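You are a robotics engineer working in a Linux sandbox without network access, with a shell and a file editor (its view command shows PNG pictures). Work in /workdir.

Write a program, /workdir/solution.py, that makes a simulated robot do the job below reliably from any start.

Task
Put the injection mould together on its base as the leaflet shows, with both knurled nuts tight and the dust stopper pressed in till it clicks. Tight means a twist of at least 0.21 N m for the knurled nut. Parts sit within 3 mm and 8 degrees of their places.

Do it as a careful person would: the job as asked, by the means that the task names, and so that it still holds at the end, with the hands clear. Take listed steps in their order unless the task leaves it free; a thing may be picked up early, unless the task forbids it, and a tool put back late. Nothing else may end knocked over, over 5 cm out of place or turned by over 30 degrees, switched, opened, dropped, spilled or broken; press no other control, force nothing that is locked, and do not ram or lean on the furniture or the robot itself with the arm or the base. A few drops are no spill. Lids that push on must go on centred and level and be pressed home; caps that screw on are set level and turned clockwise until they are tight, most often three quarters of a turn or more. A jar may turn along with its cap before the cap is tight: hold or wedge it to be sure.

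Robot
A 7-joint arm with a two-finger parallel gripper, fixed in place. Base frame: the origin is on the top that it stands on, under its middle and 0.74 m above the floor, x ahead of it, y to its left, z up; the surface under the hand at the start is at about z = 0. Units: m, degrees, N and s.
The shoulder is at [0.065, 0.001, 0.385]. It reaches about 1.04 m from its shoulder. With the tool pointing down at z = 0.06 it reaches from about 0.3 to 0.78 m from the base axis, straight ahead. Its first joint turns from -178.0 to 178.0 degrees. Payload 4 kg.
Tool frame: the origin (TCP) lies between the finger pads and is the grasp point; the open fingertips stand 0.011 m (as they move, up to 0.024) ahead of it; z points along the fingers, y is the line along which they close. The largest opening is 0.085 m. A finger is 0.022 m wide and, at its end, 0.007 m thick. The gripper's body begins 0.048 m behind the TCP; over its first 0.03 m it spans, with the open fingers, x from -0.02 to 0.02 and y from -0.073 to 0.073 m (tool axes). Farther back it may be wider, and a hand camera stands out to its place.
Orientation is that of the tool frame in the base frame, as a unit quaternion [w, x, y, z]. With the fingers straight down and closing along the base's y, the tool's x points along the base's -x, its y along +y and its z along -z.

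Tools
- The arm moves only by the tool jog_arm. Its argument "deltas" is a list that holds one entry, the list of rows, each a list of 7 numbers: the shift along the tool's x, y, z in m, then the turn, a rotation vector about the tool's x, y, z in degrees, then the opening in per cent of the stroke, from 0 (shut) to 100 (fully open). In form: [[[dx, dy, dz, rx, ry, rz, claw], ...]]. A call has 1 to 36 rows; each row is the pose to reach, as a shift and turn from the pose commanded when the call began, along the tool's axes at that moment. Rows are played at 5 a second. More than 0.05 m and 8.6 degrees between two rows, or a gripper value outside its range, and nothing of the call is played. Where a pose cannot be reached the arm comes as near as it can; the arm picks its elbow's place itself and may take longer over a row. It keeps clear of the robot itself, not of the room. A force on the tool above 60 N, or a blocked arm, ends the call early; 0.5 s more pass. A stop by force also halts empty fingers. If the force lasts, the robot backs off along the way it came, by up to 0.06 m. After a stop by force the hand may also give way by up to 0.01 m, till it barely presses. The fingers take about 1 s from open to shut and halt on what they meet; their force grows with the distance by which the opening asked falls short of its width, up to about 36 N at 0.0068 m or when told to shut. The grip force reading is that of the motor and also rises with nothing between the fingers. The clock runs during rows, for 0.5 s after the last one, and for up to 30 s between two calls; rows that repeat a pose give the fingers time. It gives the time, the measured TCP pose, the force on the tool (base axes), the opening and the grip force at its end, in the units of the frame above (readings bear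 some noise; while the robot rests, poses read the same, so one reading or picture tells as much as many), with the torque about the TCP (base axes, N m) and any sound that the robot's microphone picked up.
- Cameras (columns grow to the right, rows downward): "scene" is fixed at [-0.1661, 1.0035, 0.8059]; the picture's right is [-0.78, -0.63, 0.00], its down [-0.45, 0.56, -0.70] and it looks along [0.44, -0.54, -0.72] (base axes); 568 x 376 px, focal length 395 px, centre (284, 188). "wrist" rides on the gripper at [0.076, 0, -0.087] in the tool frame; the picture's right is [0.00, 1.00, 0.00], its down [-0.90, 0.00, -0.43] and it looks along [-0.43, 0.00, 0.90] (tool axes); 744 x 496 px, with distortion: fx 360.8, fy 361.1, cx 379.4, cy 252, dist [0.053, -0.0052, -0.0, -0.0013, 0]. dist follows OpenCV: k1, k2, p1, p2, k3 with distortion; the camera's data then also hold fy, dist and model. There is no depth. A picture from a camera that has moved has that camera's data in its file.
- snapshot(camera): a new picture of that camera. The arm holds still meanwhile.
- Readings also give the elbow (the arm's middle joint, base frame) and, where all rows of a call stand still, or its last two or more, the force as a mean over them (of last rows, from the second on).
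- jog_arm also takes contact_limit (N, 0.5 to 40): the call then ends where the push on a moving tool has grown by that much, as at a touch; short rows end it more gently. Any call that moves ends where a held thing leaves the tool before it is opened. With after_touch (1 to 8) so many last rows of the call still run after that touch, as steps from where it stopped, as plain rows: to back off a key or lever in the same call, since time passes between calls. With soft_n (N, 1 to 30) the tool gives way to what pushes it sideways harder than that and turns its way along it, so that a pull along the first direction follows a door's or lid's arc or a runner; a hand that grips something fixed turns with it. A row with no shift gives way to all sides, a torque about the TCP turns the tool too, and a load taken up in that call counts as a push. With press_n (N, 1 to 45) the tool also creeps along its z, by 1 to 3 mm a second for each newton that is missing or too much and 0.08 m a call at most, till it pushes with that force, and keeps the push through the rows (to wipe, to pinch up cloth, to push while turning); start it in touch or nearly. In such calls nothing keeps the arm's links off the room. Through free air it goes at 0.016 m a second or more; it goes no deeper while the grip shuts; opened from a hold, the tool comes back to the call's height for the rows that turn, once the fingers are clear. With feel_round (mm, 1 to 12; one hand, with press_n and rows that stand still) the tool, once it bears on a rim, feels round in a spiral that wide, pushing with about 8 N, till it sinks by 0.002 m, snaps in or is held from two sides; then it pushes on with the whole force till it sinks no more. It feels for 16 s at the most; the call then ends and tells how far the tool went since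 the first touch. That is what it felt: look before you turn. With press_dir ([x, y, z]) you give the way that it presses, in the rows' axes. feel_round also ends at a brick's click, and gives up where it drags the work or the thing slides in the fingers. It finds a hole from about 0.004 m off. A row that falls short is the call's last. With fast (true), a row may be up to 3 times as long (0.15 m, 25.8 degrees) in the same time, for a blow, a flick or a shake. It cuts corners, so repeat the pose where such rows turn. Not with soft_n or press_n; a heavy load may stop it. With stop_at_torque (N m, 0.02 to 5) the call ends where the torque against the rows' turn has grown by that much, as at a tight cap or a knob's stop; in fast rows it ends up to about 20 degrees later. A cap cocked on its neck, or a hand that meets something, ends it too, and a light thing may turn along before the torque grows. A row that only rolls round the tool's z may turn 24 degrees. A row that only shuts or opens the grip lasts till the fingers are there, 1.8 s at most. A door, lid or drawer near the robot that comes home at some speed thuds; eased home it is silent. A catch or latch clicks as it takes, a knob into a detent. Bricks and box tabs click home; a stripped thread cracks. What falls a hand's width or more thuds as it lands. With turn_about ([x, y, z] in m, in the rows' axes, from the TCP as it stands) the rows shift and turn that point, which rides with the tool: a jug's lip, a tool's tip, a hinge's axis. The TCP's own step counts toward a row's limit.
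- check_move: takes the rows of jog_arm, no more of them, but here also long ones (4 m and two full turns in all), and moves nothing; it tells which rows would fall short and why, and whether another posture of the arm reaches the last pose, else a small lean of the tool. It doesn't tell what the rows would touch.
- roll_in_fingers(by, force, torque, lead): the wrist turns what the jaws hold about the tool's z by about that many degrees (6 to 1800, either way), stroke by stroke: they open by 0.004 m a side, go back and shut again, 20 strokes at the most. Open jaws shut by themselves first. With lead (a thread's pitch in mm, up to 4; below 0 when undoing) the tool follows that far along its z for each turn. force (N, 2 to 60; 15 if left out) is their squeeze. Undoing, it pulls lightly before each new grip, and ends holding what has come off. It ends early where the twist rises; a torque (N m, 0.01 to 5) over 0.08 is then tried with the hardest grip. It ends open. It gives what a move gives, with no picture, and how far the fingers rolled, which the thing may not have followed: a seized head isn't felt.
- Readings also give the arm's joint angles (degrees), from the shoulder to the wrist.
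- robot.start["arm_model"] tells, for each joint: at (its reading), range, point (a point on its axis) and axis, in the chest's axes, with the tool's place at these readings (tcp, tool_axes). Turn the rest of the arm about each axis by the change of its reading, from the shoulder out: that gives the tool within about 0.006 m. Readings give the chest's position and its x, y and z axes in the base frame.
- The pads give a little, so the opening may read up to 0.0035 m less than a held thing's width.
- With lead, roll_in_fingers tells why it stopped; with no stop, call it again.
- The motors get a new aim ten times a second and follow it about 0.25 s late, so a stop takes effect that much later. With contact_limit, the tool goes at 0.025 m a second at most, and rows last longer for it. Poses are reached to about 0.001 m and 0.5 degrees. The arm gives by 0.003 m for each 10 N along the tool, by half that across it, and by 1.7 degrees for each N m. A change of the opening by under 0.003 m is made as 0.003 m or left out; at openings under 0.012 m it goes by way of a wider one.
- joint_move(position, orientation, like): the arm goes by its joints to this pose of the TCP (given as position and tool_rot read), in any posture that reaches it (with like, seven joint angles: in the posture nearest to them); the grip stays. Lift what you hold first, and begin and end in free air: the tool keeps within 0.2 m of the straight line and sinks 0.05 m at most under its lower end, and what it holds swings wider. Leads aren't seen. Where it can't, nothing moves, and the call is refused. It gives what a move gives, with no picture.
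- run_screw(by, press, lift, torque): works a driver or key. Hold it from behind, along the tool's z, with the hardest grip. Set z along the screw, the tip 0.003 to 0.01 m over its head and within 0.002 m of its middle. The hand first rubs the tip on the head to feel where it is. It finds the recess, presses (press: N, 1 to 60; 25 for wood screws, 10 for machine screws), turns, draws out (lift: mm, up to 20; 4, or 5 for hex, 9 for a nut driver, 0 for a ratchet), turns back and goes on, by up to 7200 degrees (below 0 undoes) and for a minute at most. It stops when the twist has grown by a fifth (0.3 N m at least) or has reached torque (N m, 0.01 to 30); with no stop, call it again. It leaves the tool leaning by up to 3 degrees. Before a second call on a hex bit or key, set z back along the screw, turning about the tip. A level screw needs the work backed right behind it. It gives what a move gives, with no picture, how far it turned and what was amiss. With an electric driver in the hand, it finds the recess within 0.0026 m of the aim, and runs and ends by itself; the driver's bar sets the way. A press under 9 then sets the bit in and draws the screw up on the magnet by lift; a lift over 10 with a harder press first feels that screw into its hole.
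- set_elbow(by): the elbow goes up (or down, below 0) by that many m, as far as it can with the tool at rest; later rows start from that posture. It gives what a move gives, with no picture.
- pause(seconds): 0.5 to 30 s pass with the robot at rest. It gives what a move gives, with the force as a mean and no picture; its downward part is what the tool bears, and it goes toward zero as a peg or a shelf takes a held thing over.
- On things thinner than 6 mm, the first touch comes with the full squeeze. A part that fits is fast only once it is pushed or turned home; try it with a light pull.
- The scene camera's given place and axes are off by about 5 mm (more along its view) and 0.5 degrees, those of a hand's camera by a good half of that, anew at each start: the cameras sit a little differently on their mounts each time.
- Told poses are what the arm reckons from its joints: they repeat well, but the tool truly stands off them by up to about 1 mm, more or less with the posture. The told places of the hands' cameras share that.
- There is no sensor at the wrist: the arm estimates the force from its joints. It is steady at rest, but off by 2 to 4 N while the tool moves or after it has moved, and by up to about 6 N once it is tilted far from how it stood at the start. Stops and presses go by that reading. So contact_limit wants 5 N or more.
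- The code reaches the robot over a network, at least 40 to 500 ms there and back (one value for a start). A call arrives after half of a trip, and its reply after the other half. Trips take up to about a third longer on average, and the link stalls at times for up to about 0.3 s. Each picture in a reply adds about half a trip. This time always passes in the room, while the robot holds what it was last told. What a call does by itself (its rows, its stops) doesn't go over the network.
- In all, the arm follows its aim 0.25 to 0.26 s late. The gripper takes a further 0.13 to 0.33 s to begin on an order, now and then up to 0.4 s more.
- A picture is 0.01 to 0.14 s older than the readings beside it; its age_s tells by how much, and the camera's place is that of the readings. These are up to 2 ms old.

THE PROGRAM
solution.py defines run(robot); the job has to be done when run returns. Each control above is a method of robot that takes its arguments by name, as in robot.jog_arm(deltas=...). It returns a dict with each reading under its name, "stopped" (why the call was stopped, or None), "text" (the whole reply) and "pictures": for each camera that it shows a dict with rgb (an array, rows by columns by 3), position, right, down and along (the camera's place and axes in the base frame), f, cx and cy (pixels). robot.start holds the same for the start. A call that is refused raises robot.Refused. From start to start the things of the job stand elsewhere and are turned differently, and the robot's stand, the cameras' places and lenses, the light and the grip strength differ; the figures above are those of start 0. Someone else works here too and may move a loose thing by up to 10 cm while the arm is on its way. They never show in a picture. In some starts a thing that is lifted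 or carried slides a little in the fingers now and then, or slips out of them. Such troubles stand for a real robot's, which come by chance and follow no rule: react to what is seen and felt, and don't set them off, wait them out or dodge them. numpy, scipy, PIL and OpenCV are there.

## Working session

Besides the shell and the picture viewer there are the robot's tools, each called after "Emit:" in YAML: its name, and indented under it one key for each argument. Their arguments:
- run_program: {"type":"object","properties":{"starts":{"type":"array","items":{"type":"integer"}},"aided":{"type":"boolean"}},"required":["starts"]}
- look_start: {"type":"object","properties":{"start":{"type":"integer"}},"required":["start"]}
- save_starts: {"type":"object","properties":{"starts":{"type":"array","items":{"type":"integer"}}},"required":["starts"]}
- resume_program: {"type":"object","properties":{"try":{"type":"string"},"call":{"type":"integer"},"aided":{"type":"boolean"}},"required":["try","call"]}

Start 0 reads:
time: 0.0
position: [0.0336, 0.5127, 0.3321]
tool_rot: [0.0, 0.0, 1.0, 0.0]
ft_force: [0.0, 0.0, 0.0]
wrist_torque: [0.0, 0.0, 0.0]
width: 0.0852
grasp_force: 0.1
joint angles: [96.1, 30.9, 5.6, 78.5, -3.0, 70.8, 89.7]
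elbow: [0.0421, 0.2161, 0.7449]
chest position: [0.0001, -0.0, 0.3848]
chest axes: [[1.0, 0.0, 0.0], [0.0, 1.0, 0.0], [0.0, 0.0, 1.0]]
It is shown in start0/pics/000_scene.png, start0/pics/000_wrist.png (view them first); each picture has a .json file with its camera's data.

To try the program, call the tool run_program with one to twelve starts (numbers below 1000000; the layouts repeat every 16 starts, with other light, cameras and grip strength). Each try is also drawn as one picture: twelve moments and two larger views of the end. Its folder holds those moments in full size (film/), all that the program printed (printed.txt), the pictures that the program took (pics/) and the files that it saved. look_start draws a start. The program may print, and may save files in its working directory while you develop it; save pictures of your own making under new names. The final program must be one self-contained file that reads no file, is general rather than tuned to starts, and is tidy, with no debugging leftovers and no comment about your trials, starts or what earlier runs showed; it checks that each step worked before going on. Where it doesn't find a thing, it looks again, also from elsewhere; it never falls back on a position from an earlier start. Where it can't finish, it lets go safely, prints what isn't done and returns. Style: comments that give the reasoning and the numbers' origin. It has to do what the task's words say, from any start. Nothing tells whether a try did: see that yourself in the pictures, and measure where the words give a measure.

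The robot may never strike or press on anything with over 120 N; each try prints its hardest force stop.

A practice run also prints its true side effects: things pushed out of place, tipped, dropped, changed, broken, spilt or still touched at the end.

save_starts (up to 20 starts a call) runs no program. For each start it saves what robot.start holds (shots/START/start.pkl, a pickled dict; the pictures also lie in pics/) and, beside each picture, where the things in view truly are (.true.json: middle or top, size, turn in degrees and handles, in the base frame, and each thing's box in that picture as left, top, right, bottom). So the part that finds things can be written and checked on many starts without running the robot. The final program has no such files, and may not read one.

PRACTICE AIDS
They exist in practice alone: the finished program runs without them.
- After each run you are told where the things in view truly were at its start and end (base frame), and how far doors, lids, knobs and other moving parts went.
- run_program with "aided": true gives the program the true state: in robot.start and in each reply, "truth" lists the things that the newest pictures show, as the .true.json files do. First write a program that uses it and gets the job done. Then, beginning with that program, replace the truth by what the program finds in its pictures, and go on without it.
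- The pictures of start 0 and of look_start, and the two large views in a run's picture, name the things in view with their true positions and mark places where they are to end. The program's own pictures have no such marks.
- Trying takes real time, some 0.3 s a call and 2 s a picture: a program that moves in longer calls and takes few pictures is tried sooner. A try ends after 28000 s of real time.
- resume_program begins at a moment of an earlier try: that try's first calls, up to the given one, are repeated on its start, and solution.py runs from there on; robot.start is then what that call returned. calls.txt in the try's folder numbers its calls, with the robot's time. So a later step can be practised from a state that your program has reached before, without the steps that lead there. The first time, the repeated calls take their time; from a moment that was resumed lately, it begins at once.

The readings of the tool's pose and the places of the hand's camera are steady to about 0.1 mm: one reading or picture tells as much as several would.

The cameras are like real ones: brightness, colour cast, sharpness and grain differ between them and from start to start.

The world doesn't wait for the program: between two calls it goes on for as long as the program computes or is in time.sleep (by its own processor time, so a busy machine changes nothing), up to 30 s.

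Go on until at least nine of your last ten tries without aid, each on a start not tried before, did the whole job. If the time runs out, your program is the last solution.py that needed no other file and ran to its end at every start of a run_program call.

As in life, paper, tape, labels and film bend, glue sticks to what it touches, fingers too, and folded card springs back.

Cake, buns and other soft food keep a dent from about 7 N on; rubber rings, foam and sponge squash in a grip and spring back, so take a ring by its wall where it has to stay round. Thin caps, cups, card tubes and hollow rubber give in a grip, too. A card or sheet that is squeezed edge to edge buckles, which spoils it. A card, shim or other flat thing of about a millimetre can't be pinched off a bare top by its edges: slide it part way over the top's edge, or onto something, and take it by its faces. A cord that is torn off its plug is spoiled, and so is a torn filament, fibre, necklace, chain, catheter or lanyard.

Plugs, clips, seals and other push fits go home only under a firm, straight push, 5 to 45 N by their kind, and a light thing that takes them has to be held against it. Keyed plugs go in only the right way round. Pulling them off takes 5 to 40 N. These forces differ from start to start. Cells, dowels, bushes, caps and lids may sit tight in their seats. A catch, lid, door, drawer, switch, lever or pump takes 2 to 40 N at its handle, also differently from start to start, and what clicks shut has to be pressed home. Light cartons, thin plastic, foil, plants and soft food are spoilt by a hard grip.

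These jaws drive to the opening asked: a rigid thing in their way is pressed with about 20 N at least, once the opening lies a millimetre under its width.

```bash
cd /workdir; ls -laR . | head -50; cat start0/pics/*.json
```

```text
.:
total 16
drwxr-xr-x  4 agent agent 4096 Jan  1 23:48 .
drwxr-xr-x 22 root  root  4096 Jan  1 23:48 ..
drwxr-xr-x  2 agent agent 4096 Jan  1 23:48 pics
drwxr-xr-x  3 agent agent 4096 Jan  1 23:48 start0

./pics:
total 8
drwxr-xr-x 2 agent agent 4096 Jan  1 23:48 .
drwxr-xr-x 4 agent agent 4096 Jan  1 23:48 ..

./start0:
total 12
drwxr-xr-x 3 agent agent 4096 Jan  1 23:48 .
drwxr-xr-x 4 agent agent 4096 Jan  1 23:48 ..
drwxr-xr-x 2 agent agent 4096 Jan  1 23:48 pics

./start0/pics:
total 720
drwxr-xr-x 2 agent agent   4096 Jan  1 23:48 .
drwxr-xr-x 3 agent agent   4096 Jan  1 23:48 ..
-rw-r--r-- 1 agent agent    199 Jan  1  1970 000_scene.json
-rw-r--r-- 1 agent agent 304417 Jan  1  1970 000_scene.png
-rw-r--r-- 1 agent agent    269 Jan  1  1970 000_wrist.json
-rw-r--r-- 1 agent agent 412275 Jan  1  1970 000_wrist.png
{"position": [-0.1661, 1.0035, 0.8059], "right": [-0.7779, -0.6284, 0.0], "down": [-0.4509, 0.5581, -0.6966], "along": [0.4378, -0.5419, -0.7174], "f": 395.2, "cx": 284.0, "cy": 188.0, "age_s": 0.06}{"position": [-0.042, 0.5134, 0.4179], "right": [-0.0002, 1.0, -0.0001], "down": [0.9026, 0.0002, 0.4304], "along": [0.4304, 0.0, -0.9026], "f": 360.8, "cx": 379.4, "cy": 252.0, "fy": 361.1, "dist": [0.053, -0.0052, -0.0, -0.0013, 0], "model": "radial", "age_s": 0.028}
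```

View /workdir/start0/pics/000_scene.png

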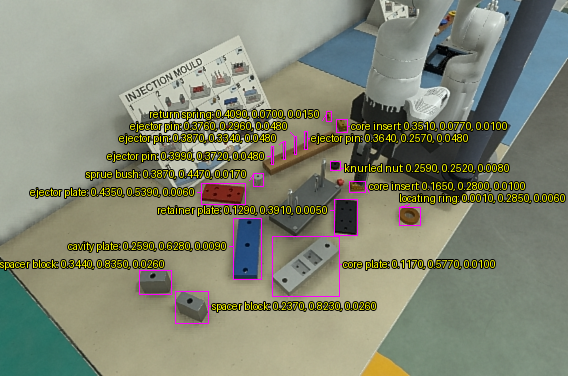

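View /workdir/start0/pics/000_wrist.png

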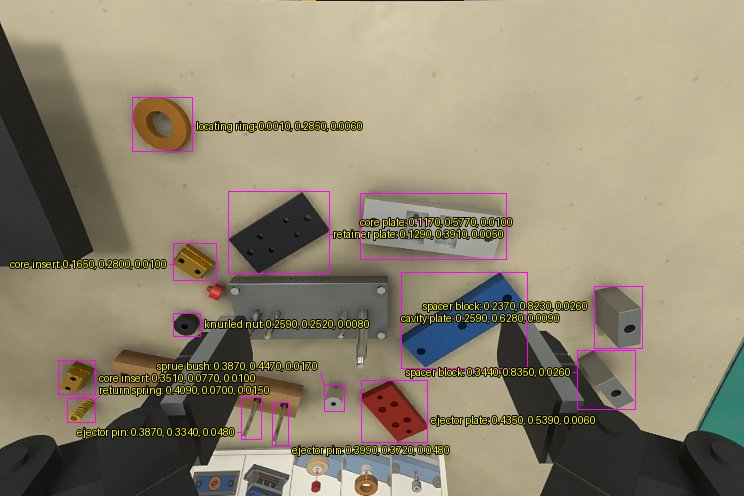

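Emit:
save_starts:
  starts: [0,1,2,3,4,5,6,7,8,9,10,11,12,13,14,15]

```text
shots/0: start.pkl, pics/000_scene.true.json, pics/000_wrist.true.json
shots/1: start.pkl, pics/000_scene.true.json, pics/000_wrist.true.json
shots/2: start.pkl, pics/000_scene.true.json, pics/000_wrist.true.json
shots/3: start.pkl, pics/000_scene.true.json, pics/000_wrist.true.json
shots/4: start.pkl, pics/000_scene.true.json, pics/000_wrist.true.json
shots/5: start.pkl, pics/000_scene.true.json, pics/000_wrist.true.json
shots/6: start.pkl, pics/000_scene.true.json, pics/000_wrist.true.json
shots/7: start.pkl, pics/000_scene.true.json, pics/000_wrist.true.json
shots/8: start.pkl, pics/000_scene.true.json, pics/000_wrist.true.json
shots/9: start.pkl, pics/000_scene.true.json, pics/000_wrist.true.json
shots/10: start.pkl, pics/000_scene.true.json, pics/000_wrist.true.json
shots/11: start.pkl, pics/000_scene.true.json, pics/000_wrist.true.json
shots/12: start.pkl, pics/000_scene.true.json, pics/000_wrist.true.json
shots/13: start.pkl, pics/000_scene.true.json, pics/000_wrist.true.json
shots/14: start.pkl, pics/000_scene.true.json, pics/000_wrist.true.json
shots/15: start.pkl, pics/000_scene.true.json, pics/000_wrist.true.json
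```

```bash
cd /workdir; ls -R shots | head -40; cat shots/0/pics/*.true.json; nproc; free -g; python3 -c "import cv2,scipy,numpy;print(cv2.__version__,scipy.__version__,numpy.__version__)"; pip list 2>/dev/null
```

```text
shots:
0
1
10
11
12
13
14
15
2
3
4
5
6
7
8
9

shots/0:
pics
start.pkl

shots/0/pics:
000_scene.json
000_scene.png
000_scene.true.json
000_wrist.json
000_wrist.png
000_wrist.true.json

shots/1:
pics
start.pkl

shots/1/pics:
000_scene.json
000_scene.png
000_scene.true.json
000_wrist.json
000_wrist.png
{"time_s": 0.0, "things": [{"name": "ejector plate", "centre": [0.435, 0.539, 0.006], "size": [0.11, 0.056, 0.012], "yaw": 32.0, "tilt": 0, "foot_top_z": [0.0, 0.012], "box": [201, 183, 245, 204]}, {"name": "retainer plate", "centre": [0.129, 0.391, 0.005], "size": [0.11, 0.056, 0.01], "yaw": 122.0, "tilt": 0, "foot_top_z": [0.0, 0.01], "box": [334, 199, 357, 235]}, {"name": "core plate", "centre": [0.117, 0.577, 0.01], "size": [0.166, 0.056, 0.02], "yaw": -98.0, "tilt": 0, "foot_top_z": [0.0, 0.02], "box": [272, 236, 339, 296]}, {"name": "cavity plate", "centre": [0.259, 0.628, 0.009], "size": [0.166, 0.056, 0.018], "yaw": 129.0, "tilt": 0, "foot_top_z": [0.0, 0.018], "box": [233, 218, 261, 279]}, {"name": "ejector pin", "centre": [0.399, 0.372, 0.048], "size": [0.012, 0.012, 0.076], "yaw": -107.0, "tilt": 0, "foot_top_z": [0.01, 0.086], "box": [271, 146, 273, 164]}, {"name": "ejector pin", "centre": [0.387, 0.334, 0.048], "size": [0.012, 0.012, 0.076], "yaw": -107.0, "tilt": 0, "foot_top_z": [0.01, 0.086], "box": [283, 141, 285, 159]}, {"name": "ejector pin", "centre": [0.376, 0.296, 0.048], "size": [0.012, 0.012, 0.076], "yaw": -107.0, "tilt": 0, "foot_top_z": [0.01, 0.086], "box": [294, 136, 296, 154]}, {"name": "ejector pin", "centre": [0.364, 0.257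, 0.048], "size": [0.012, 0.012, 0.076], "yaw": -107.0, "tilt": 0, "foot_top_z": [0.01, 0.086], "box": [304, 131, 307, 149]}, {"name": "spacer block", "centre": [0.237, 0.823, 0.026], "size": [0.026, 0.056, 0.052], "yaw": -75.0, "tilt": 0, "foot_top_z": [0.0, 0.052], "box": [175, 291, 208, 323]}, {"name": "core insert", "centre": [0.165, 0.28, 0.01], "size": [0.026, 0.04, 0.02], "yaw": 136.0, "tilt": 0, "foot_top_z": [0.0, 0.02], "box": [349, 181, 365, 192]}, {"name": "spacer block", "centre": [0.344, 0.835, 0.026], "size": [0.026, 0.056, 0.052], "yaw": 131.0, "tilt": 0, "foot_top_z": [0.0, 0.052], "box": [139, 270, 171, 294]}, {"name": "return spring", "centre": [0.409, 0.07, 0.015], "size": [0.016, 0.016, 0.029], "yaw": 104.0, "tilt": 0, "foot_top_z": [0.0, 0.029], "box": [326, 111, 331, 121]}, {"name": "core insert", "centre": [0.351, 0.077, 0.01], "size": [0.026, 0.04, 0.02], "yaw": 54.0, "tilt": 0, "foot_top_z": [0.0, 0.02], "box": [336, 119, 347, 132]}, {"name": "sprue bush", "centre": [0.387, 0.447, 0.017], "size": [0.026, 0.026, 0.034], "yaw": 36.0, "tilt": 0, "foot_top_z": [0.0, 0.034], "box": [253, 173, 263, 186]}, {"name": "locating ring", "centre": [0.001, 0.285, 0.006], "size": [0.052, 0.052, 0.012], "yaw": -67.0, "tilt": 0, "foot_top_z": [0.0, 0.012], "box": [399, 207, 420, 225]}, {"name": "knurled nut", "centre": [0.259, 0.252, 0.008], "size": [0.03, 0.03, 0.016], "yaw": -126.0, "tilt": 0, "foot_top_z": [0.0, 0.016], "box": [330, 161, 340, 170]}]}{"time_s": 0.0, "things": [{"name": "ejector plate", "centre": [0.435, 0.539, 0.006], "size": [0.11, 0.056, 0.012], "yaw": 32.0, "tilt": 0, "foot_top_z": [0.0, 0.012], "box": [361, 380, 427, 442]}, {"name": "retainer plate", "centre": [0.129, 0.391, 0.005], "size": [0.11, 0.056, 0.01], "yaw": 122.0, "tilt": 0, "foot_top_z":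 [0.0, 0.01], "box": [228, 191, 329, 273]}, {"name": "core plate", "centre": [0.117, 0.577, 0.01], "size": [0.166, 0.056, 0.02], "yaw": -98.0, "tilt": 0, "foot_top_z": [0.0, 0.02], "box": [360, 193, 506, 259]}, {"name": "cavity plate", "centre": [0.259, 0.628, 0.009], "size": [0.166, 0.056, 0.018], "yaw": 129.0, "tilt": 0, "foot_top_z": [0.0, 0.018], "box": [401, 272, 527, 368]}, {"name": "ejector pin", "centre": [0.399, 0.372, 0.048], "size": [0.012, 0.012, 0.076], "yaw": -107.0, "tilt": 0, "foot_top_z": [0.01, 0.086], "box": [272, 402, 288, 445]}, {"name": "ejector pin", "centre": [0.387, 0.334, 0.048], "size": [0.012, 0.012, 0.076], "yaw": -107.0, "tilt": 0, "foot_top_z": [0.01, 0.086], "box": [241, 397, 261, 439]}, {"name": "ejector pin", "centre": [0.376, 0.296, 0.048], "size": [0.012, 0.012, 0.076], "yaw": -107.0, "tilt": 0, "foot_top_z": [0.01, 0.086]}, {"name": "ejector pin", "centre": [0.364, 0.257, 0.048], "size": [0.012, 0.012, 0.076], "yaw": -107.0, "tilt": 0, "foot_top_z": [0.01, 0.086]}, {"name": "spacer block", "centre": [0.237, 0.823, 0.026], "size": [0.026, 0.056, 0.052], "yaw": -75.0, "tilt": 0, "foot_top_z": [0.0, 0.052], "box": [594, 286, 642, 348]}, {"name": "core insert", "centre": [0.165, 0.28, 0.01], "size": [0.026, 0.04, 0.02], "yaw": 136.0, "tilt": 0, "foot_top_z": [0.0, 0.02], "box": [173, 243, 216, 280]}, {"name": "spacer block", "centre": [0.344, 0.835, 0.026], "size": [0.026, 0.056, 0.052], "yaw": 131.0, "tilt": 0, "foot_top_z": [0.0, 0.052], "box": [577, 350, 635, 409]}, {"name": "return spring", "centre": [0.409, 0.07, 0.015], "size": [0.016, 0.016, 0.029], "yaw": 104.0, "tilt": 0, "foot_top_z": [0.0, 0.029], "box": [67, 398, 95, 422]}, {"name": "core insert", "centre": [0.351, 0.077, 0.01], "size": [0.026, 0.04, 0.02], "yaw": 54.0, "tilt":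 0, "foot_top_z": [0.0, 0.02], "box": [58, 360, 95, 394]}, {"name": "sprue bush", "centre": [0.387, 0.447, 0.017], "size": [0.026, 0.026, 0.034], "yaw": 36.0, "tilt": 0, "foot_top_z": [0.0, 0.034], "box": [324, 384, 344, 411]}, {"name": "locating ring", "centre": [0.001, 0.285, 0.006], "size": [0.052, 0.052, 0.012], "yaw": -67.0, "tilt": 0, "foot_top_z": [0.0, 0.012], "box": [132, 97, 192, 151]}, {"name": "knurled nut", "centre": [0.259, 0.252, 0.008], "size": [0.03, 0.03, 0.016], "yaw": -126.0, "tilt": 0, "foot_top_z": [0.0, 0.016], "box": [173, 313, 200, 336]}]}2
               total        used        free      shared  buff/cache   available
Mem:               3           0           3           0           0           3
Swap:              0           0           0
4.12.0 1.16.1 2.3.5
```

```bash
cd /workdir; cat > /tmp/m.py <<'E'
import pickle,cv2,numpy as np,json
d=pickle.load(open('shots/0/start.pkl','rb'))
for k,v in d.items():
    if k!='pictures': print(k,v)
for k,v in d['pictures'].items(): print(k,{a:b for a,b in v.items() if a!='rgb'})
for g in range(4):
    rows=[]
    for s in range(g*4,g*4+4):
        a=cv2.imread(f'shots/{s}/pics/000_scene.png');b=cv2.imread(f'shots/{s}/pics/000_wrist.png')
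        a=cv2.resize(a,(749,496))
        rows.append(np.hstack([a,b]))
    cv2.imwrite(f'/tmp/g{g}.png',np.vstack(rows))
for s in range(16):
    d=pickle.load(open(f'shots/{s}/start.pkl','rb'))
    print(s,d['position'],d['tool_rot'],d['pictures']['scene']['position'],d['pictures']['scene']['f'],d['pictures']['scene']['rgb'].shape,d['pictures']['wrist']['f'],d['pictures']['wrist']['rgb'].shape,d['pictures']['wrist']['position'])
E
python3 /tmp/m.py
```

```text
stopped None
text time: 0.0
position: [0.0336, 0.5127, 0.3321]
tool_rot: [0.0, 0.0, 1.0, 0.0]
ft_force: [0.0, 0.0, 0.0]
wrist_torque: [0.0, 0.0, 0.0]
width: 0.0852
grasp_force: 0.1
joint angles: [96.1, 30.9, 5.6, 78.5, -3.0, 70.8, 89.7]
elbow: [0.0421, 0.2161, 0.7449]
chest position: [0.0001, -0.0, 0.3848]
chest axes: [[1.0, 0.0, 0.0], [0.0, 1.0, 0.0], [0.0, 0.0, 1.0]]
time 0.0
position [0.0336, 0.5127, 0.3321]
tool_rot [0.0, 0.0, 1.0, 0.0]
ft_force [0.0, 0.0, 0.0]
wrist_torque [0.0, 0.0, 0.0]
width 0.0852
grasp_force 0.1
joint angles [96.1, 30.9, 5.6, 78.5, -3.0, 70.8, 89.7]
elbow [0.0421, 0.2161, 0.7449]
chest position [0.0001, -0.0, 0.3848]
chest axes [[1.0, 0.0, 0.0], [0.0, 1.0, 0.0], [0.0, 0.0, 1.0]]
arm_model {'at': [96.14, 30.92, 5.57, 78.45, -3.05, 70.78, 89.69], 'range': [[-175.0, 175.0], [-126.0, 126.0], [-175.0, 175.0], [2.0, 145.0], [-175.0, 175.0], [-117.0, 117.0], [-175.0, 175.0]], 'point': [[0.06, 0.0, -0.1283], [0.0653, 0.0006, 0.0], [0.0601, 0.1087, 0.1805], [0.0422, 0.2161, 0.3607], [0.0346, 0.4127, 0.2917], [0.0338, 0.5127, 0.2568], [0.0335, 0.5127, 0.0894]], 'axis': [[0.0, 0.0, 1.0], [-0.9943, -0.107, 0.0], [0.055, -0.5109, -0.8579], [-0.9985, -0.0237, -0.0499], [0.006, -0.9442, 0.3293], [-1.0, -0.0062, 0.0003], [0.0003, 0.0002, 1.0]], 'slides': [False, False, False, False, False, False, False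], 'tcp': [0.0335, 0.5127, -0.0527], 'tool_axes': [[-1.0, -0.0008, 0.0003], [-0.0008, 1.0, -0.0002], [-0.0003, -0.0002, -1.0]]}
scene {'position': array([-0.1661,  1.0035,  0.8059]), 'right': array([-0.7779, -0.6284,  0.    ]), 'down': array([-0.4509,  0.5581, -0.6966]), 'along': array([ 0.4378, -0.5419, -0.7174]), 'f': 395.2, 'cx': 284.0, 'cy': 188.0, 'age_s': 0.06}
wrist {'position': array([-0.042 ,  0.5134,  0.4179]), 'right': array([-2.e-04,  1.e+00, -1.e-04]), 'down': array([9.026e-01, 2.000e-04, 4.304e-01]), 'along': array([ 0.4304,  0.    , -0.9026]), 'f': 360.8, 'cx': 379.4, 'cy': 252.0, 'fy': 361.1, 'dist': array([ 0.053 , -0.0052, -0.    , -0.0013,  0.    ]), 'model': 'radial', 'age_s': 0.028}
0 [0.0336, 0.5127, 0.3321] [0.0, 0.0, 1.0, 0.0] [-0.1661  1.0035  0.8059] 395.2 (376, 568, 3) 360.8 (496, 744, 3) [-0.042   0.5134  0.4179]
1 [0.1344, 0.4394, 0.2916] [0.0, 0.001, 1.0, -0.001] [ 1.095  -0.2922  0.6797] 410.6 (376, 568, 3) 360.8 (496, 744, 3) [0.059  0.4405 0.3773]
2 [0.3273, 0.3232, 0.3841] [0.0, 0.0, 1.0, 0.0] [0.6066 1.0916 1.1094] 516.5 (376, 568, 3) 360.8 (496, 744, 3) [0.2519 0.3239 0.4695]
3 [0.4487, 0.1024, 0.4008] [0.002, 0.0, 1.0, 0.0] [ 0.7497 -0.9267  1.1107] 499.5 (376, 568, 3) 360.8 (496, 744, 3) [0.3729 0.1033 0.4863]
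4 [0.5282, -0.2034, 0.3178] [0.0, 0.0, 1.0, 0.0] [ 0.5357 -1.0683  1.1458] 516.2 (376, 568, 3) 360.8 (496, 744, 3) [ 0.4528 -0.2026  0.4035]
5 [0.4603, -0.2055, 0.3528] [0.0, 0.001, 1.0, 0.0] [ 0.8542 -0.7368  0.865 ] 351.5 (376, 568, 3) 360.8 (496, 744, 3) [ 0.3849 -0.2047  0.4385]
6 [0.4267, 0.171, 0.3805] [0.0, 0.0, 1.0, 0.0] [ 0.3838 -0.7119  0.8838] 433.2 (376, 568, 3) 360.8 (496, 744, 3) [0.3512 0.1718 0.4661]
7 [0.1228, 0.5203, 0.3049] [0.0, 0.001, 1.0, 0.001] [ 1.2065 -0.3138  1.1684] 470.4 (376, 568, 3) 360.8 (496, 744, 3) [0.0473 0.5212 0.3905]
8 [0.5222, 0.1496, 0.4002] [0.0, 0.0, 1.0, 0.0] [ 0.4981 -0.5673  0.9352] 373.6 (376, 568, 3) 360.8 (496, 744, 3) [0.4468 0.1506 0.4859]
9 [0.4613, 0.2882, 0.3445] [0.0, 0.0, 1.0, 0.0] [ 0.8754 -0.035   0.9172] 378.6 (376, 568, 3) 360.8 (496, 744, 3) [0.3857 0.2889 0.43  ]
10 [0.5207, -0.0143, 0.3173] [0.0, -0.001, 1.0, -0.001] [ 1.0375 -0.2494  0.8419] 429.1 (376, 568, 3) 360.8 (496, 744, 3) [ 0.4452 -0.0134  0.4033]
11 [0.5092, -0.0055, 0.3905] [0.0, 0.0, 1.0, 0.0] [ 1.3139 -0.57    0.8495] 516.5 (376, 568, 3) 360.8 (496, 744, 3) [ 0.4338 -0.0043  0.4761]
12 [0.5386, -0.0724, 0.3553] [0.0, 0.0, 1.0, 0.0] [0.4112 0.8067 1.2686] 516.5 (376, 568, 3) 360.8 (496, 744, 3) [ 0.4632 -0.0716  0.4409]
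13 [0.2712, 0.3482, 0.3419] [0.0, 0.0, 1.0, 0.0] [ 1.2525 -0.1975  1.0366] 516.5 (376, 568, 3) 360.8 (496, 744, 3) [0.1957 0.349  0.4274]
14 [0.1437, 0.4368, 0.3932] [0.0, 0.0, 1.0, 0.001] [ 0.9795 -0.1634  0.9694] 387.2 (376, 568, 3) 360.8 (496, 744, 3) [0.068  0.4377 0.4788]
15 [0.4624, -0.1908, 0.3422] [0.0, 0.0, 1.0, 0.0] [ 0.6462 -0.9603  0.6933] 431.1 (376, 568, 3) 360.8 (496, 744, 3) [ 0.3869 -0.1902  0.4281]
```

View /tmp/g0.png

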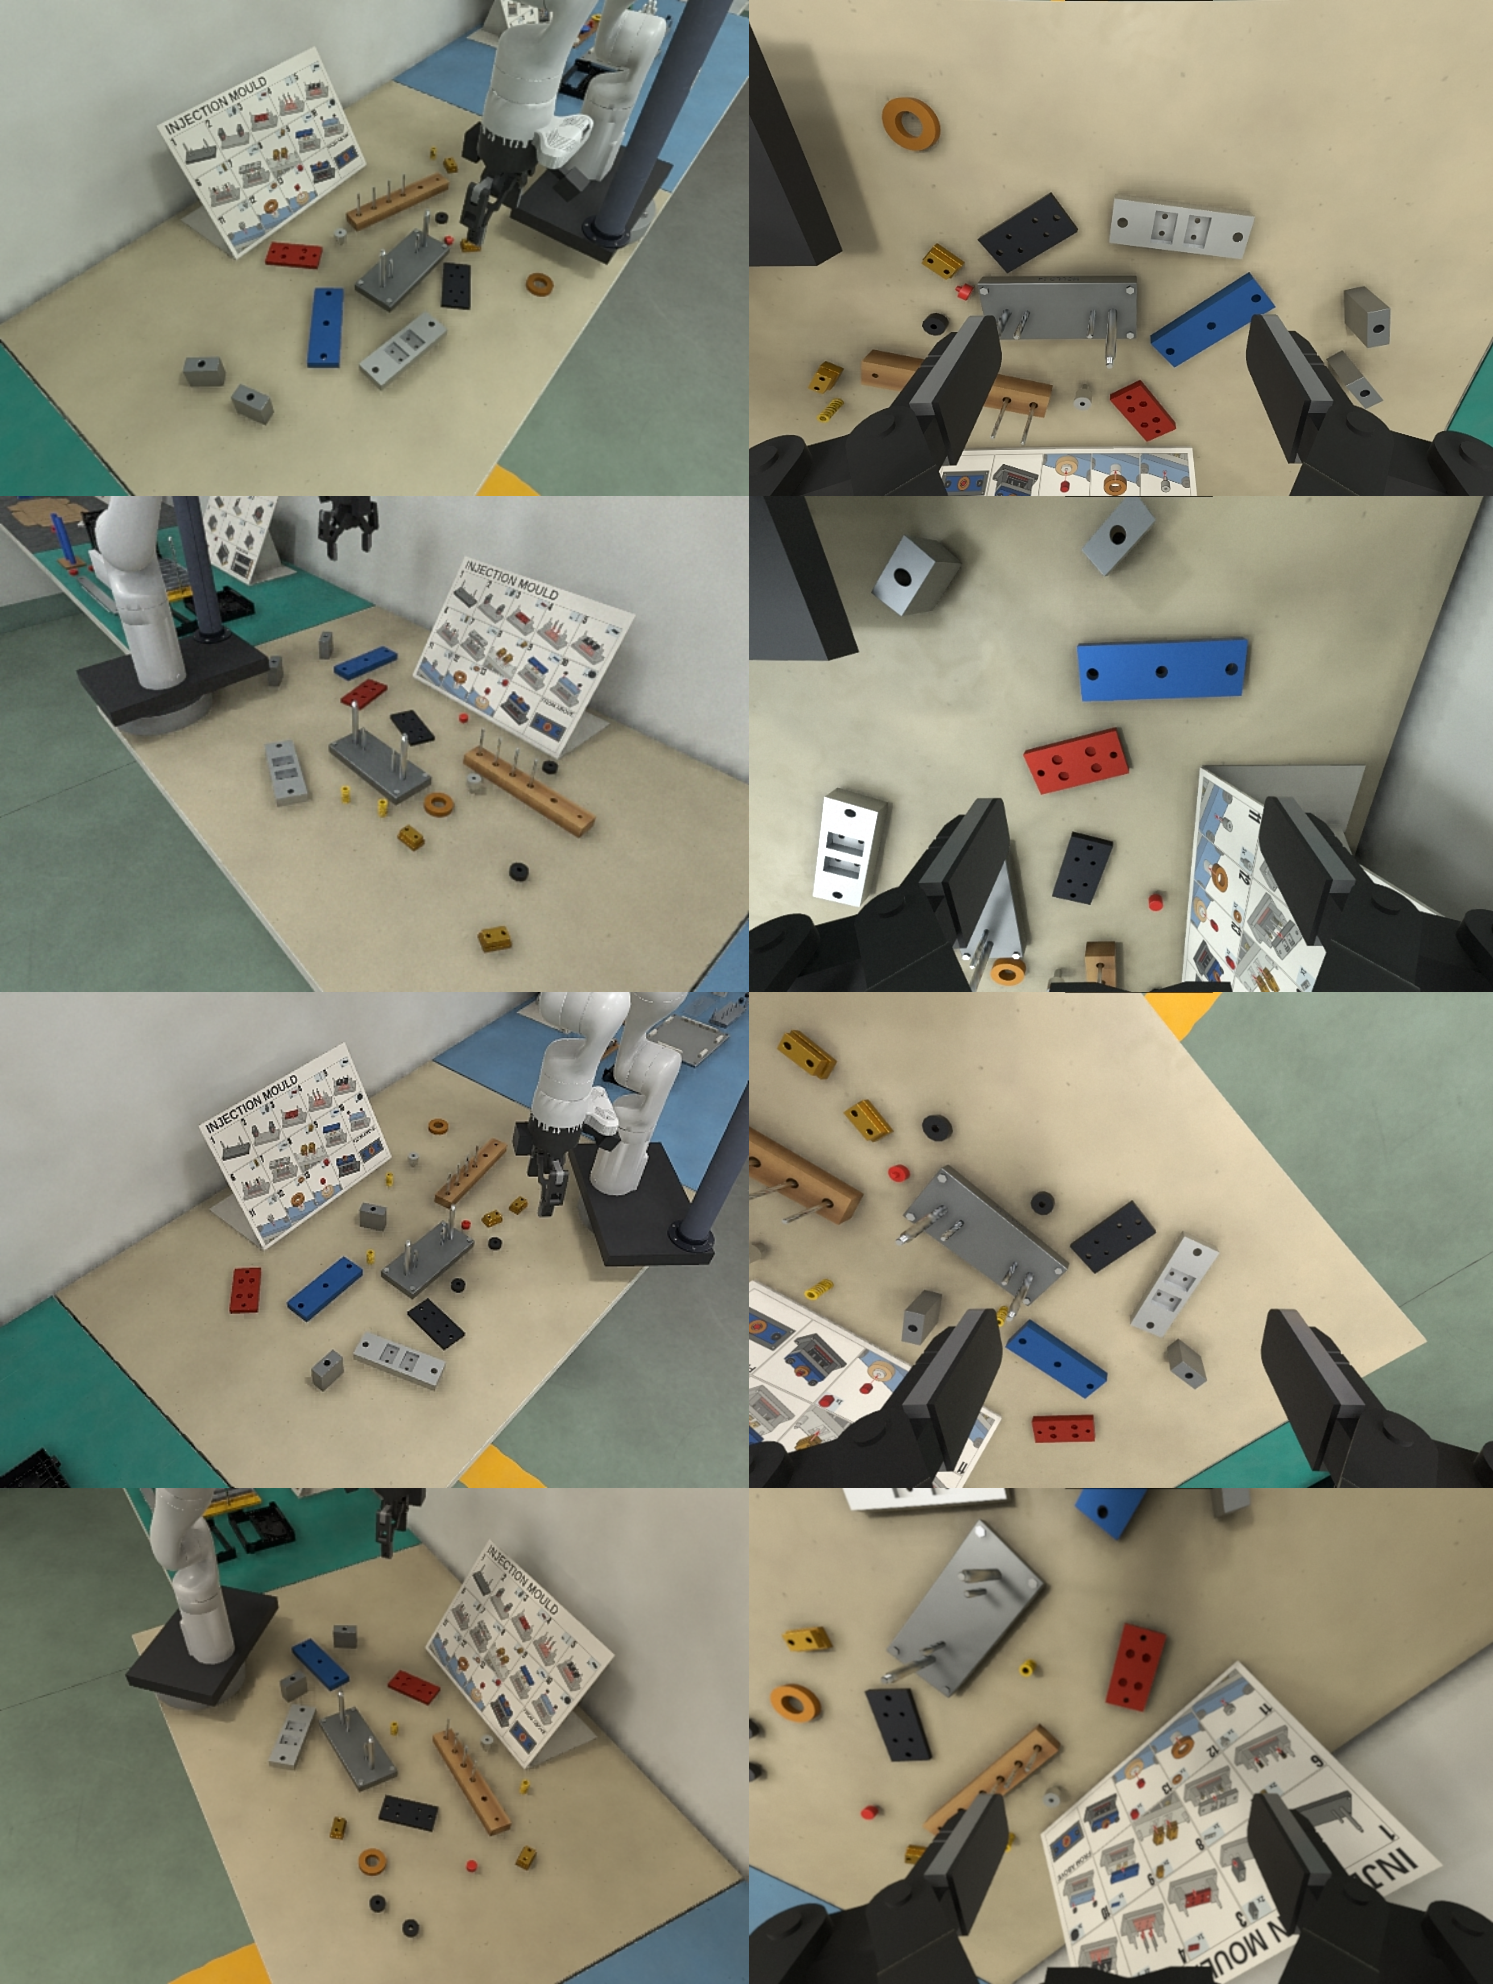

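```bash
cd /workdir; cat > /tmp/m.py <<'E'
import pickle,cv2,numpy as np,json
for s in range(16):
    T={}
    for c in ['scene','wrist']:
        for t in json.load(open(f'shots/{s}/pics/000_{c}.true.json'))['things']:
            T[(t['name'],tuple(t.get('centre',t.get('top',()))))]=t
    print('---',s,len(T))
    if s in(1,2,3):
      for k,t in sorted(T.items()): print({a:b for a,b in t.items() if a!='box'})
    else:
      print('; '.join(f"{k[0]} {k[1][:2]} r={np.hypot(*k[1][:2]):.2f}" for k,t in sorted(T.items())))
ims=[cv2.imread(f'shots/{s}/pics/000_scene.png') for s in range(4,16)]
cv2.imwrite('/tmp/g.png',np.vstack([np.hstack(ims[i*3:i*3+3]) for i in range(4)]))
E
python3 /tmp/m.py
```

```text
--- 0 16
cavity plate (0.259, 0.628) r=0.68; core insert (0.165, 0.28) r=0.33; core insert (0.351, 0.077) r=0.36; core plate (0.117, 0.577) r=0.59; ejector pin (0.364, 0.257) r=0.45; ejector pin (0.376, 0.296) r=0.48; ejector pin (0.387, 0.334) r=0.51; ejector pin (0.399, 0.372) r=0.55; ejector plate (0.435, 0.539) r=0.69; knurled nut (0.259, 0.252) r=0.36; locating ring (0.001, 0.285) r=0.29; retainer plate (0.129, 0.391) r=0.41; return spring (0.409, 0.07) r=0.41; spacer block (0.237, 0.823) r=0.86; spacer block (0.344, 0.835) r=0.90; sprue bush (0.387, 0.447) r=0.59
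--- 1 16
{'name': 'cavity plate', 'centre': [0.15, 0.472, 0.009], 'size': [0.166, 0.056, 0.018], 'yaw': -88.0, 'tilt': 0, 'foot_top_z': [0.0, 0.018]}
{'name': 'core insert', 'centre': [0.657, 0.154, 0.01], 'size': [0.026, 0.04, 0.02], 'yaw': 91.0, 'tilt': 0, 'foot_top_z': [0.0, 0.02]}
{'name': 'core insert', 'centre': [0.869, 0.114, 0.01], 'size': [0.026, 0.04, 0.02], 'yaw': -28.0, 'tilt': 0, 'foot_top_z': [0.0, 0.02]}
{'name': 'core plate', 'centre': [0.38, 0.084, 0.01], 'size': [0.166, 0.056, 0.02], 'yaw': 156.0, 'tilt': 0, 'foot_top_z': [0.0, 0.02]}
{'name': 'ejector pin', 'centre': [0.593, 0.394, 0.048], 'size': [0.012, 0.012, 0.076], 'yaw': 1.0, 'tilt': 0, 'foot_top_z': [0.01, 0.086]}
{'name': 'ejector pin', 'centre': [0.633, 0.394, 0.048], 'size': [0.012, 0.012, 0.076], 'yaw': 1.0, 'tilt': 0, 'foot_top_z': [0.01, 0.086]}
{'name': 'ejector pin', 'centre': [0.673, 0.394, 0.048], 'size': [0.012, 0.012, 0.076], 'yaw': 1.0, 'tilt': 0, 'foot_top_z': [0.01, 0.086]}
{'name': 'ejector pin', 'centre': [0.713, 0.395, 0.048], 'size': [0.012, 0.012, 0.076], 'yaw': 1.0, 'tilt': 0, 'foot_top_z': [0.01, 0.086]}
{'name': 'ejector plate', 'centre': [0.257, 0.378, 0.006], 'size': [0.11, 0.056, 0.012], 'yaw': -75.0, 'tilt': 0, 'foot_top_z': [0.0, 0.012]}
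{'name': 'locating ring', 'centre': [0.628, 0.247, 0.006], 'size': [0.052, 0.052, 0.012], 'yaw': -6.0, 'tilt': 0, 'foot_top_z': [0.0, 0.012]}
{'name': 'retainer plate', 'centre': [0.424, 0.373, 0.005], 'size': [0.11, 0.056, 0.01], 'yaw': -18.0, 'tilt': 0, 'foot_top_z': [0.0, 0.01]}
{'name': 'return spring', 'centre': [0.51, 0.13, 0.015], 'size': [0.016, 0.016, 0.029], 'yaw': -22.0, 'tilt': 0, 'foot_top_z': [0.0, 0.029]}
{'name': 'return spring', 'centre': [0.578, 0.158, 0.015], 'size': [0.016, 0.016, 0.029], 'yaw': 70.0, 'tilt': 0, 'foot_top_z': [0.0, 0.029]}
{'name': 'spacer block', 'centre': [0.035, 0.431, 0.026], 'size': [0.026, 0.056, 0.052], 'yaw': 43.0, 'tilt': 0, 'foot_top_z': [0.0, 0.052]}
{'name': 'spacer block', 'centre': [0.065, 0.258, 0.026], 'size': [0.026, 0.056, 0.052], 'yaw': -133.0, 'tilt': 0, 'foot_top_z': [0.0, 0.052]}
{'name': 'sprue bush', 'centre': [0.64, 0.323, 0.017], 'size': [0.026, 0.026, 0.034], 'yaw': 61.0, 'tilt': 0, 'foot_top_z': [0.0, 0.034]}
--- 2 16
{'name': 'cavity plate', 'centre': [0.684, 0.209, 0.009], 'size': [0.166, 0.056, 0.018], 'yaw': -133.0, 'tilt': 0, 'foot_top_z': [0.0, 0.018]}
{'name': 'core insert', 'centre': [0.246, -0.024, 0.01], 'size': [0.026, 0.04, 0.02], 'yaw': -44.0, 'tilt': 0, 'foot_top_z': [0.0, 0.02]}
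{'name': 'core insert', 'centre': [0.312, 0.017, 0.01], 'size': [0.026, 0.04, 0.02], 'yaw': -62.0, 'tilt': 0, 'foot_top_z': [0.0, 0.02]}
{'name': 'core plate', 'centre': [0.541, 0.388, 0.01], 'size': [0.166, 0.056, 0.02], 'yaw': 154.0, 'tilt': 0, 'foot_top_z': [0.0, 0.02]}
{'name': 'ejector pin', 'centre': [0.333, -0.146, 0.048], 'size': [0.012, 0.012, 0.076], 'yaw': -128.0, 'tilt': 0, 'foot_top_z': [0.01, 0.086]}
{'name': 'ejector pin', 'centre': [0.358, -0.114, 0.048], 'size': [0.012, 0.012, 0.076], 'yaw': -128.0, 'tilt': 0, 'foot_top_z': [0.01, 0.086]}
{'name': 'ejector pin', 'centre': [0.383, -0.083, 0.048], 'size': [0.012, 0.012, 0.076], 'yaw': -128.0, 'tilt': 0, 'foot_top_z': [0.01, 0.086]}
{'name': 'ejector pin', 'centre': [0.408, -0.052, 0.048], 'size': [0.012, 0.012, 0.076], 'yaw': -128.0, 'tilt': 0, 'foot_top_z': [0.01, 0.086]}
{'name': 'ejector plate', 'centre': [0.849, 0.207, 0.006], 'size': [0.11, 0.056, 0.012], 'yaw': 91.0, 'tilt': 0, 'foot_top_z': [0.0, 0.012]}
{'name': 'locating ring', 'centre': [0.405, -0.324, 0.006], 'size': [0.052, 0.052, 0.012], 'yaw': -18.0, 'tilt': 0, 'foot_top_z': [0.0, 0.012]}
{'name': 'retainer plate', 'centre': [0.464, 0.301, 0.005], 'size': [0.11, 0.056, 0.01], 'yaw': 127.0, 'tilt': 0, 'foot_top_z': [0.0, 0.01]}
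{'name': 'return spring', 'centre': [0.54, -0.115, 0.015], 'size': [0.016, 0.016, 0.029], 'yaw': 92.0, 'tilt': 0, 'foot_top_z': [0.0, 0.029]}
{'name': 'return spring', 'centre': [0.59, 0.13, 0.015], 'size': [0.016, 0.016, 0.029], 'yaw': -173.0, 'tilt': 0, 'foot_top_z': [0.0, 0.029]}
{'name': 'spacer block', 'centre': [0.582, 0.022, 0.026], 'size': [0.026, 0.056, 0.052], 'yaw': -109.0, 'tilt': 0, 'foot_top_z': [0.0, 0.052]}
{'name': 'spacer block', 'centre': [0.674, 0.416, 0.026], 'size': [0.026, 0.056, 0.052], 'yaw': 137.0, 'tilt': 0, 'foot_top_z': [0.0, 0.052]}
{'name': 'sprue bush', 'centre': [0.48, -0.178, 0.017], 'size': [0.026, 0.026, 0.034], 'yaw': 58.0, 'tilt': 0, 'foot_top_z': [0.0, 0.034]}
--- 3 16
{'name': 'cavity plate', 'centre': [0.263, 0.116, 0.009], 'size': [0.166, 0.056, 0.018], 'yaw': -35.0, 'tilt': 0, 'foot_top_z': [0.0, 0.018]}
{'name': 'core insert', 'centre': [0.463, -0.3, 0.01], 'size': [0.026, 0.04, 0.02], 'yaw': 8.0, 'tilt': 0, 'foot_top_z': [0.0, 0.02]}
{'name': 'core insert', 'centre': [0.823, -0.253, 0.01], 'size': [0.026, 0.04, 0.02], 'yaw': 166.0, 'tilt': 0, 'foot_top_z': [0.0, 0.02]}
{'name': 'core plate', 'centre': [0.289, -0.112, 0.01], 'size': [0.166, 0.056, 0.02], 'yaw': -85.0, 'tilt': 0, 'foot_top_z': [0.0, 0.02]}
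{'name': 'ejector pin', 'centre': [0.61, -0.027, 0.048], 'size': [0.012, 0.012, 0.076], 'yaw': -50.0, 'tilt': 0, 'foot_top_z': [0.01, 0.086]}
{'name': 'ejector pin', 'centre': [0.636, -0.058, 0.048], 'size': [0.012, 0.012, 0.076], 'yaw': -50.0, 'tilt': 0, 'foot_top_z': [0.01, 0.086]}
{'name': 'ejector pin', 'centre': [0.662, -0.088, 0.048], 'size': [0.012, 0.012, 0.076], 'yaw': -50.0, 'tilt': 0, 'foot_top_z': [0.01, 0.086]}
{'name': 'ejector pin', 'centre': [0.688, -0.119, 0.048], 'size': [0.012, 0.012, 0.076], 'yaw': -50.0, 'tilt': 0, 'foot_top_z': [0.01, 0.086]}
{'name': 'ejector plate', 'centre': [0.498, 0.112, 0.006], 'size': [0.11, 0.056, 0.012], 'yaw': -15.0, 'tilt': 0, 'foot_top_z': [0.0, 0.012]}
{'name': 'locating ring', 'centre': [0.549, -0.35, 0.006], 'size': [0.052, 0.052, 0.012], 'yaw': 138.0, 'tilt': 0, 'foot_top_z': [0.0, 0.012]}
{'name': 'retainer plate', 'centre': [0.583, -0.223, 0.005], 'size': [0.11, 0.056, 0.01], 'yaw': 2.0, 'tilt': 0, 'foot_top_z': [0.0, 0.01]}
{'name': 'return spring', 'centre': [0.494, -0.029, 0.015], 'size': [0.016, 0.016, 0.029], 'yaw': 145.0, 'tilt': 0, 'foot_top_z': [0.0, 0.029]}
{'name': 'return spring', 'centre': [0.791, -0.098, 0.015], 'size': [0.016, 0.016, 0.029], 'yaw': -156.0, 'tilt': 0, 'foot_top_z': [0.0, 0.029]}
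{'name': 'spacer block', 'centre': [0.24, 0.014, 0.026], 'size': [0.026, 0.056, 0.052], 'yaw': -33.0, 'tilt': 0, 'foot_top_z': [0.0, 0.052]}
{'name': 'spacer block', 'centre': [0.295, 0.208, 0.026], 'size': [0.026, 0.056, 0.052], 'yaw': 105.0, 'tilt': 0, 'foot_top_z': [0.0, 0.052]}
{'name': 'sprue bush', 'centre': [0.694, -0.014, 0.017], 'size': [0.026, 0.026, 0.034], 'yaw': 155.0, 'tilt': 0, 'foot_top_z': [0.0, 0.034]}
--- 4 16
cavity plate (0.466, 0.182) r=0.50; core insert (0.512, -0.467) r=0.69; core insert (0.592, -0.27) r=0.65; core plate (0.274, -0.111) r=0.30; ejector pin (0.644, -0.047) r=0.65; ejector pin (0.67, -0.078) r=0.67; ejector pin (0.696, -0.109) r=0.70; ejector pin (0.721, -0.139) r=0.73; ejector plate (0.257, 0.323) r=0.41; locating ring (0.69, -0.452) r=0.82; retainer plate (0.337, 0.113) r=0.36; return spring (0.506, -0.344) r=0.61; return spring (0.574, 0.057) r=0.58; spacer block (0.226, 0.049) r=0.23; spacer block (0.514, 0.032) r=0.51; sprue bush (0.539, -0.069) r=0.54
--- 5 16
cavity plate (0.423, 0.016) r=0.42; core insert (0.768, -0.351) r=0.84; core insert (0.864, -0.326) r=0.92; core plate (0.302, -0.088) r=0.31; ejector pin (0.689, -0.106) r=0.70; ejector pin (0.717, -0.134) r=0.73; ejector pin (0.745, -0.162) r=0.76; ejector pin (0.774, -0.191) r=0.80; ejector plate (0.466, 0.188) r=0.50; locating ring (0.549, -0.319) r=0.63; retainer plate (0.594, 0.011) r=0.59; return spring (0.496, -0.418) r=0.65; return spring (0.681, -0.379) r=0.78; spacer block (0.262, 0.155) r=0.30; spacer block (0.338, 0.291) r=0.45; sprue bush (0.653, -0.165) r=0.67
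--- 6 16
cavity plate (0.331, 0.149) r=0.36; core insert (0.318, -0.197) r=0.37; core insert (0.522, -0.096) r=0.53; core plate (0.197, 0.119) r=0.23; ejector pin (0.468, 0.065) r=0.47; ejector pin (0.498, 0.038) r=0.50; ejector pin (0.528, 0.011) r=0.53; ejector pin (0.557, -0.015) r=0.56; ejector plate (0.301, 0.371) r=0.48; locating ring (0.598, 0.053) r=0.60; retainer plate (0.376, 0.275) r=0.47; return spring (0.344, -0.253) r=0.43; return spring (0.364, -0.14) r=0.39; spacer block (0.174, -0.08) r=0.19; spacer block (0.202, 0.286) r=0.35; sprue bush (0.469, -0.208) r=0.51
--- 7 16
cavity plate (0.238, 0.176) r=0.30; core insert (0.529, 0.035) r=0.53; core insert (0.883, 0.326) r=0.94; core plate (0.392, 0.026) r=0.39; ejector pin (0.591, 0.306) r=0.67; ejector pin (0.631, 0.304) r=0.70; ejector pin (0.671, 0.302) r=0.74; ejector pin (0.711, 0.3) r=0.77; ejector plate (0.238, 0.339) r=0.41; locating ring (0.932, 0.139) r=0.94; retainer plate (0.428, 0.367) r=0.56; return spring (0.446, 0.265) r=0.52; return spring (0.573, 0.412) r=0.71; spacer block (0.021, 0.261) r=0.26; spacer block (0.136, 0.313) r=0.34; sprue bush (0.637, 0.413) r=0.76
--- 8 16
cavity plate (0.266, 0.123) r=0.29; core insert (0.445, 0.061) r=0.45; core insert (0.452, -0.371) r=0.58; core plate (0.216, -0.158) r=0.27; ejector pin (0.597, -0.08) r=0.60; ejector pin (0.634, -0.094) r=0.64; ejector pin (0.672, -0.107) r=0.68; ejector pin (0.71, -0.121) r=0.72; ejector plate (0.413, 0.161) r=0.44; locating ring (0.45, -0.269) r=0.52; retainer plate (0.521, 0.001) r=0.52; return spring (0.587, 0.104) r=0.60; return spring (0.62, -0.216) r=0.66; spacer block (0.157, 0.305) r=0.34; spacer block (0.383, 0.373) r=0.53; sprue bush (0.589, -0.011) r=0.59
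--- 9 16
cavity plate (0.16, 0.293) r=0.33; core insert (0.501, 0.145) r=0.52; core insert (0.624, 0.29) r=0.69; core plate (0.234, 0.055) r=0.24; ejector pin (0.484, 0.382) r=0.62; ejector pin (0.524, 0.382) r=0.65; ejector pin (0.564, 0.382) r=0.68; ejector pin (0.604, 0.382) r=0.71; ejector plate (0.057, 0.524) r=0.53; locating ring (0.525, 0.059) r=0.53; retainer plate (0.325, 0.377) r=0.50; return spring (0.7, 0.218) r=0.73; return spring (0.753, 0.357) r=0.83; spacer block (0.065, 0.405) r=0.41; spacer block (0.157, 0.395) r=0.43; sprue bush (0.533, 0.451) r=0.70
--- 10 16
cavity plate (0.174, 0.237) r=0.29; core insert (0.455, 0.043) r=0.46; core insert (0.63, 0.149) r=0.65; core plate (0.165, 0.093) r=0.19; ejector pin (0.468, 0.304) r=0.56; ejector pin (0.508, 0.305) r=0.59; ejector pin (0.548, 0.306) r=0.63; ejector pin (0.588, 0.307) r=0.66; ejector plate (0.157, 0.367) r=0.40; knurled nut (0.429, 0.388) r=0.58; locating ring (0.765, 0.106) r=0.77; retainer plate (0.334, 0.337) r=0.47; return spring (0.434, 0.089) r=0.44; return spring (0.713, 0.365) r=0.80; spacer block (0.316, 0.045) r=0.32; sprue bush (0.834, 0.338) r=0.90
--- 11 16
cavity plate (0.273, 0.188) r=0.33; core insert (0.337, 0.289) r=0.44; core insert (0.692, 0.298) r=0.75; core plate (0.347, -0.095) r=0.36; ejector pin (0.626, 0.219) r=0.66; ejector pin (0.666, 0.214) r=0.70; ejector pin (0.705, 0.21) r=0.74; ejector pin (0.745, 0.205) r=0.77; ejector plate (0.22, 0.335) r=0.40; locating ring (0.857, 0.122) r=0.87; retainer plate (0.472, 0.242) r=0.53; return spring (0.387, 0.299) r=0.49; return spring (0.76, 0.095) r=0.77; spacer block (0.085, 0.29) r=0.30; spacer block (0.415, 0.378) r=0.56; sprue bush (0.575, 0.068) r=0.58
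--- 12 16
cavity plate (0.504, 0.111) r=0.52; core insert (0.176, -0.369) r=0.41; core insert (0.248, -0.15) r=0.29; core plate (0.31, 0.184) r=0.36; ejector pin (0.302, -0.263) r=0.40; ejector pin (0.358, -0.206) r=0.41; ejector pin (0.385, -0.177) r=0.42; ejector plate (0.617, 0.338) r=0.70; knurled nut (0.198, -0.243) r=0.31; locating ring (0.088, -0.286) r=0.30; retainer plate (0.498, -0.063) r=0.50; return spring (0.076, -0.375) r=0.38; return spring (0.331, -0.144) r=0.36; spacer block (0.67, 0.141) r=0.68; spacer block (0.765, 0.233) r=0.80; sprue bush (0.391, -0.086) r=0.40
--- 13 16
cavity plate (-0.041, 0.404) r=0.41; core insert (0.548, 0.289) r=0.62; core insert (0.756, 0.411) r=0.86; core plate (0.188, 0.206) r=0.28; ejector pin (0.466, 0.39) r=0.61; ejector pin (0.506, 0.39) r=0.64; ejector pin (0.546, 0.39) r=0.67; ejector pin (0.586, 0.39) r=0.70; ejector plate (0.285, 0.348) r=0.45; locating ring (0.56, 0.111) r=0.57; retainer plate (0.353, 0.114) r=0.37; return spring (0.611, 0.453) r=0.76; return spring (0.63, 0.331) r=0.71; spacer block (0.116, 0.302) r=0.32; spacer block (0.177, 0.42) r=0.46; sprue bush (0.379, 0.443) r=0.58
--- 14 16
cavity plate (0.261, 0.317) r=0.41; core insert (0.435, 0.375) r=0.57; core insert (0.644, 0.021) r=0.64; core plate (0.226, 0.176) r=0.29; ejector pin (0.617, 0.315) r=0.69; ejector pin (0.656, 0.324) r=0.73; ejector pin (0.695, 0.333) r=0.77; ejector pin (0.734, 0.342) r=0.81; ejector plate (0.132, 0.492) r=0.51; locating ring (0.925, 0.312) r=0.98; retainer plate (0.282, 0.421) r=0.51; return spring (0.651, 0.43) r=0.78; return spring (0.701, 0.218) r=0.73; spacer block (0.068, 0.264) r=0.27; spacer block (0.453, 0.089) r=0.46; sprue bush (0.716, 0.428) r=0.83
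--- 15 16
cavity plate (0.237, 0.237) r=0.34; core insert (0.644, -0.347) r=0.73; core insert (0.77, -0.181) r=0.79; core plate (0.264, -0.088) r=0.28; ejector pin (0.559, -0.101) r=0.57; ejector pin (0.588, -0.129) r=0.60; ejector pin (0.616, -0.158) r=0.64; ejector pin (0.644, -0.186) r=0.67; ejector plate (0.359, 0.032) r=0.36; locating ring (0.799, -0.335) r=0.87; retainer plate (0.452, 0.094) r=0.46; return spring (0.299, -0.165) r=0.34; return spring (0.622, -0.29) r=0.69; spacer block (0.149, -0.179) r=0.23; spacer block (0.324, 0.185) r=0.37; sprue bush (0.424, -0.262) r=0.50
```

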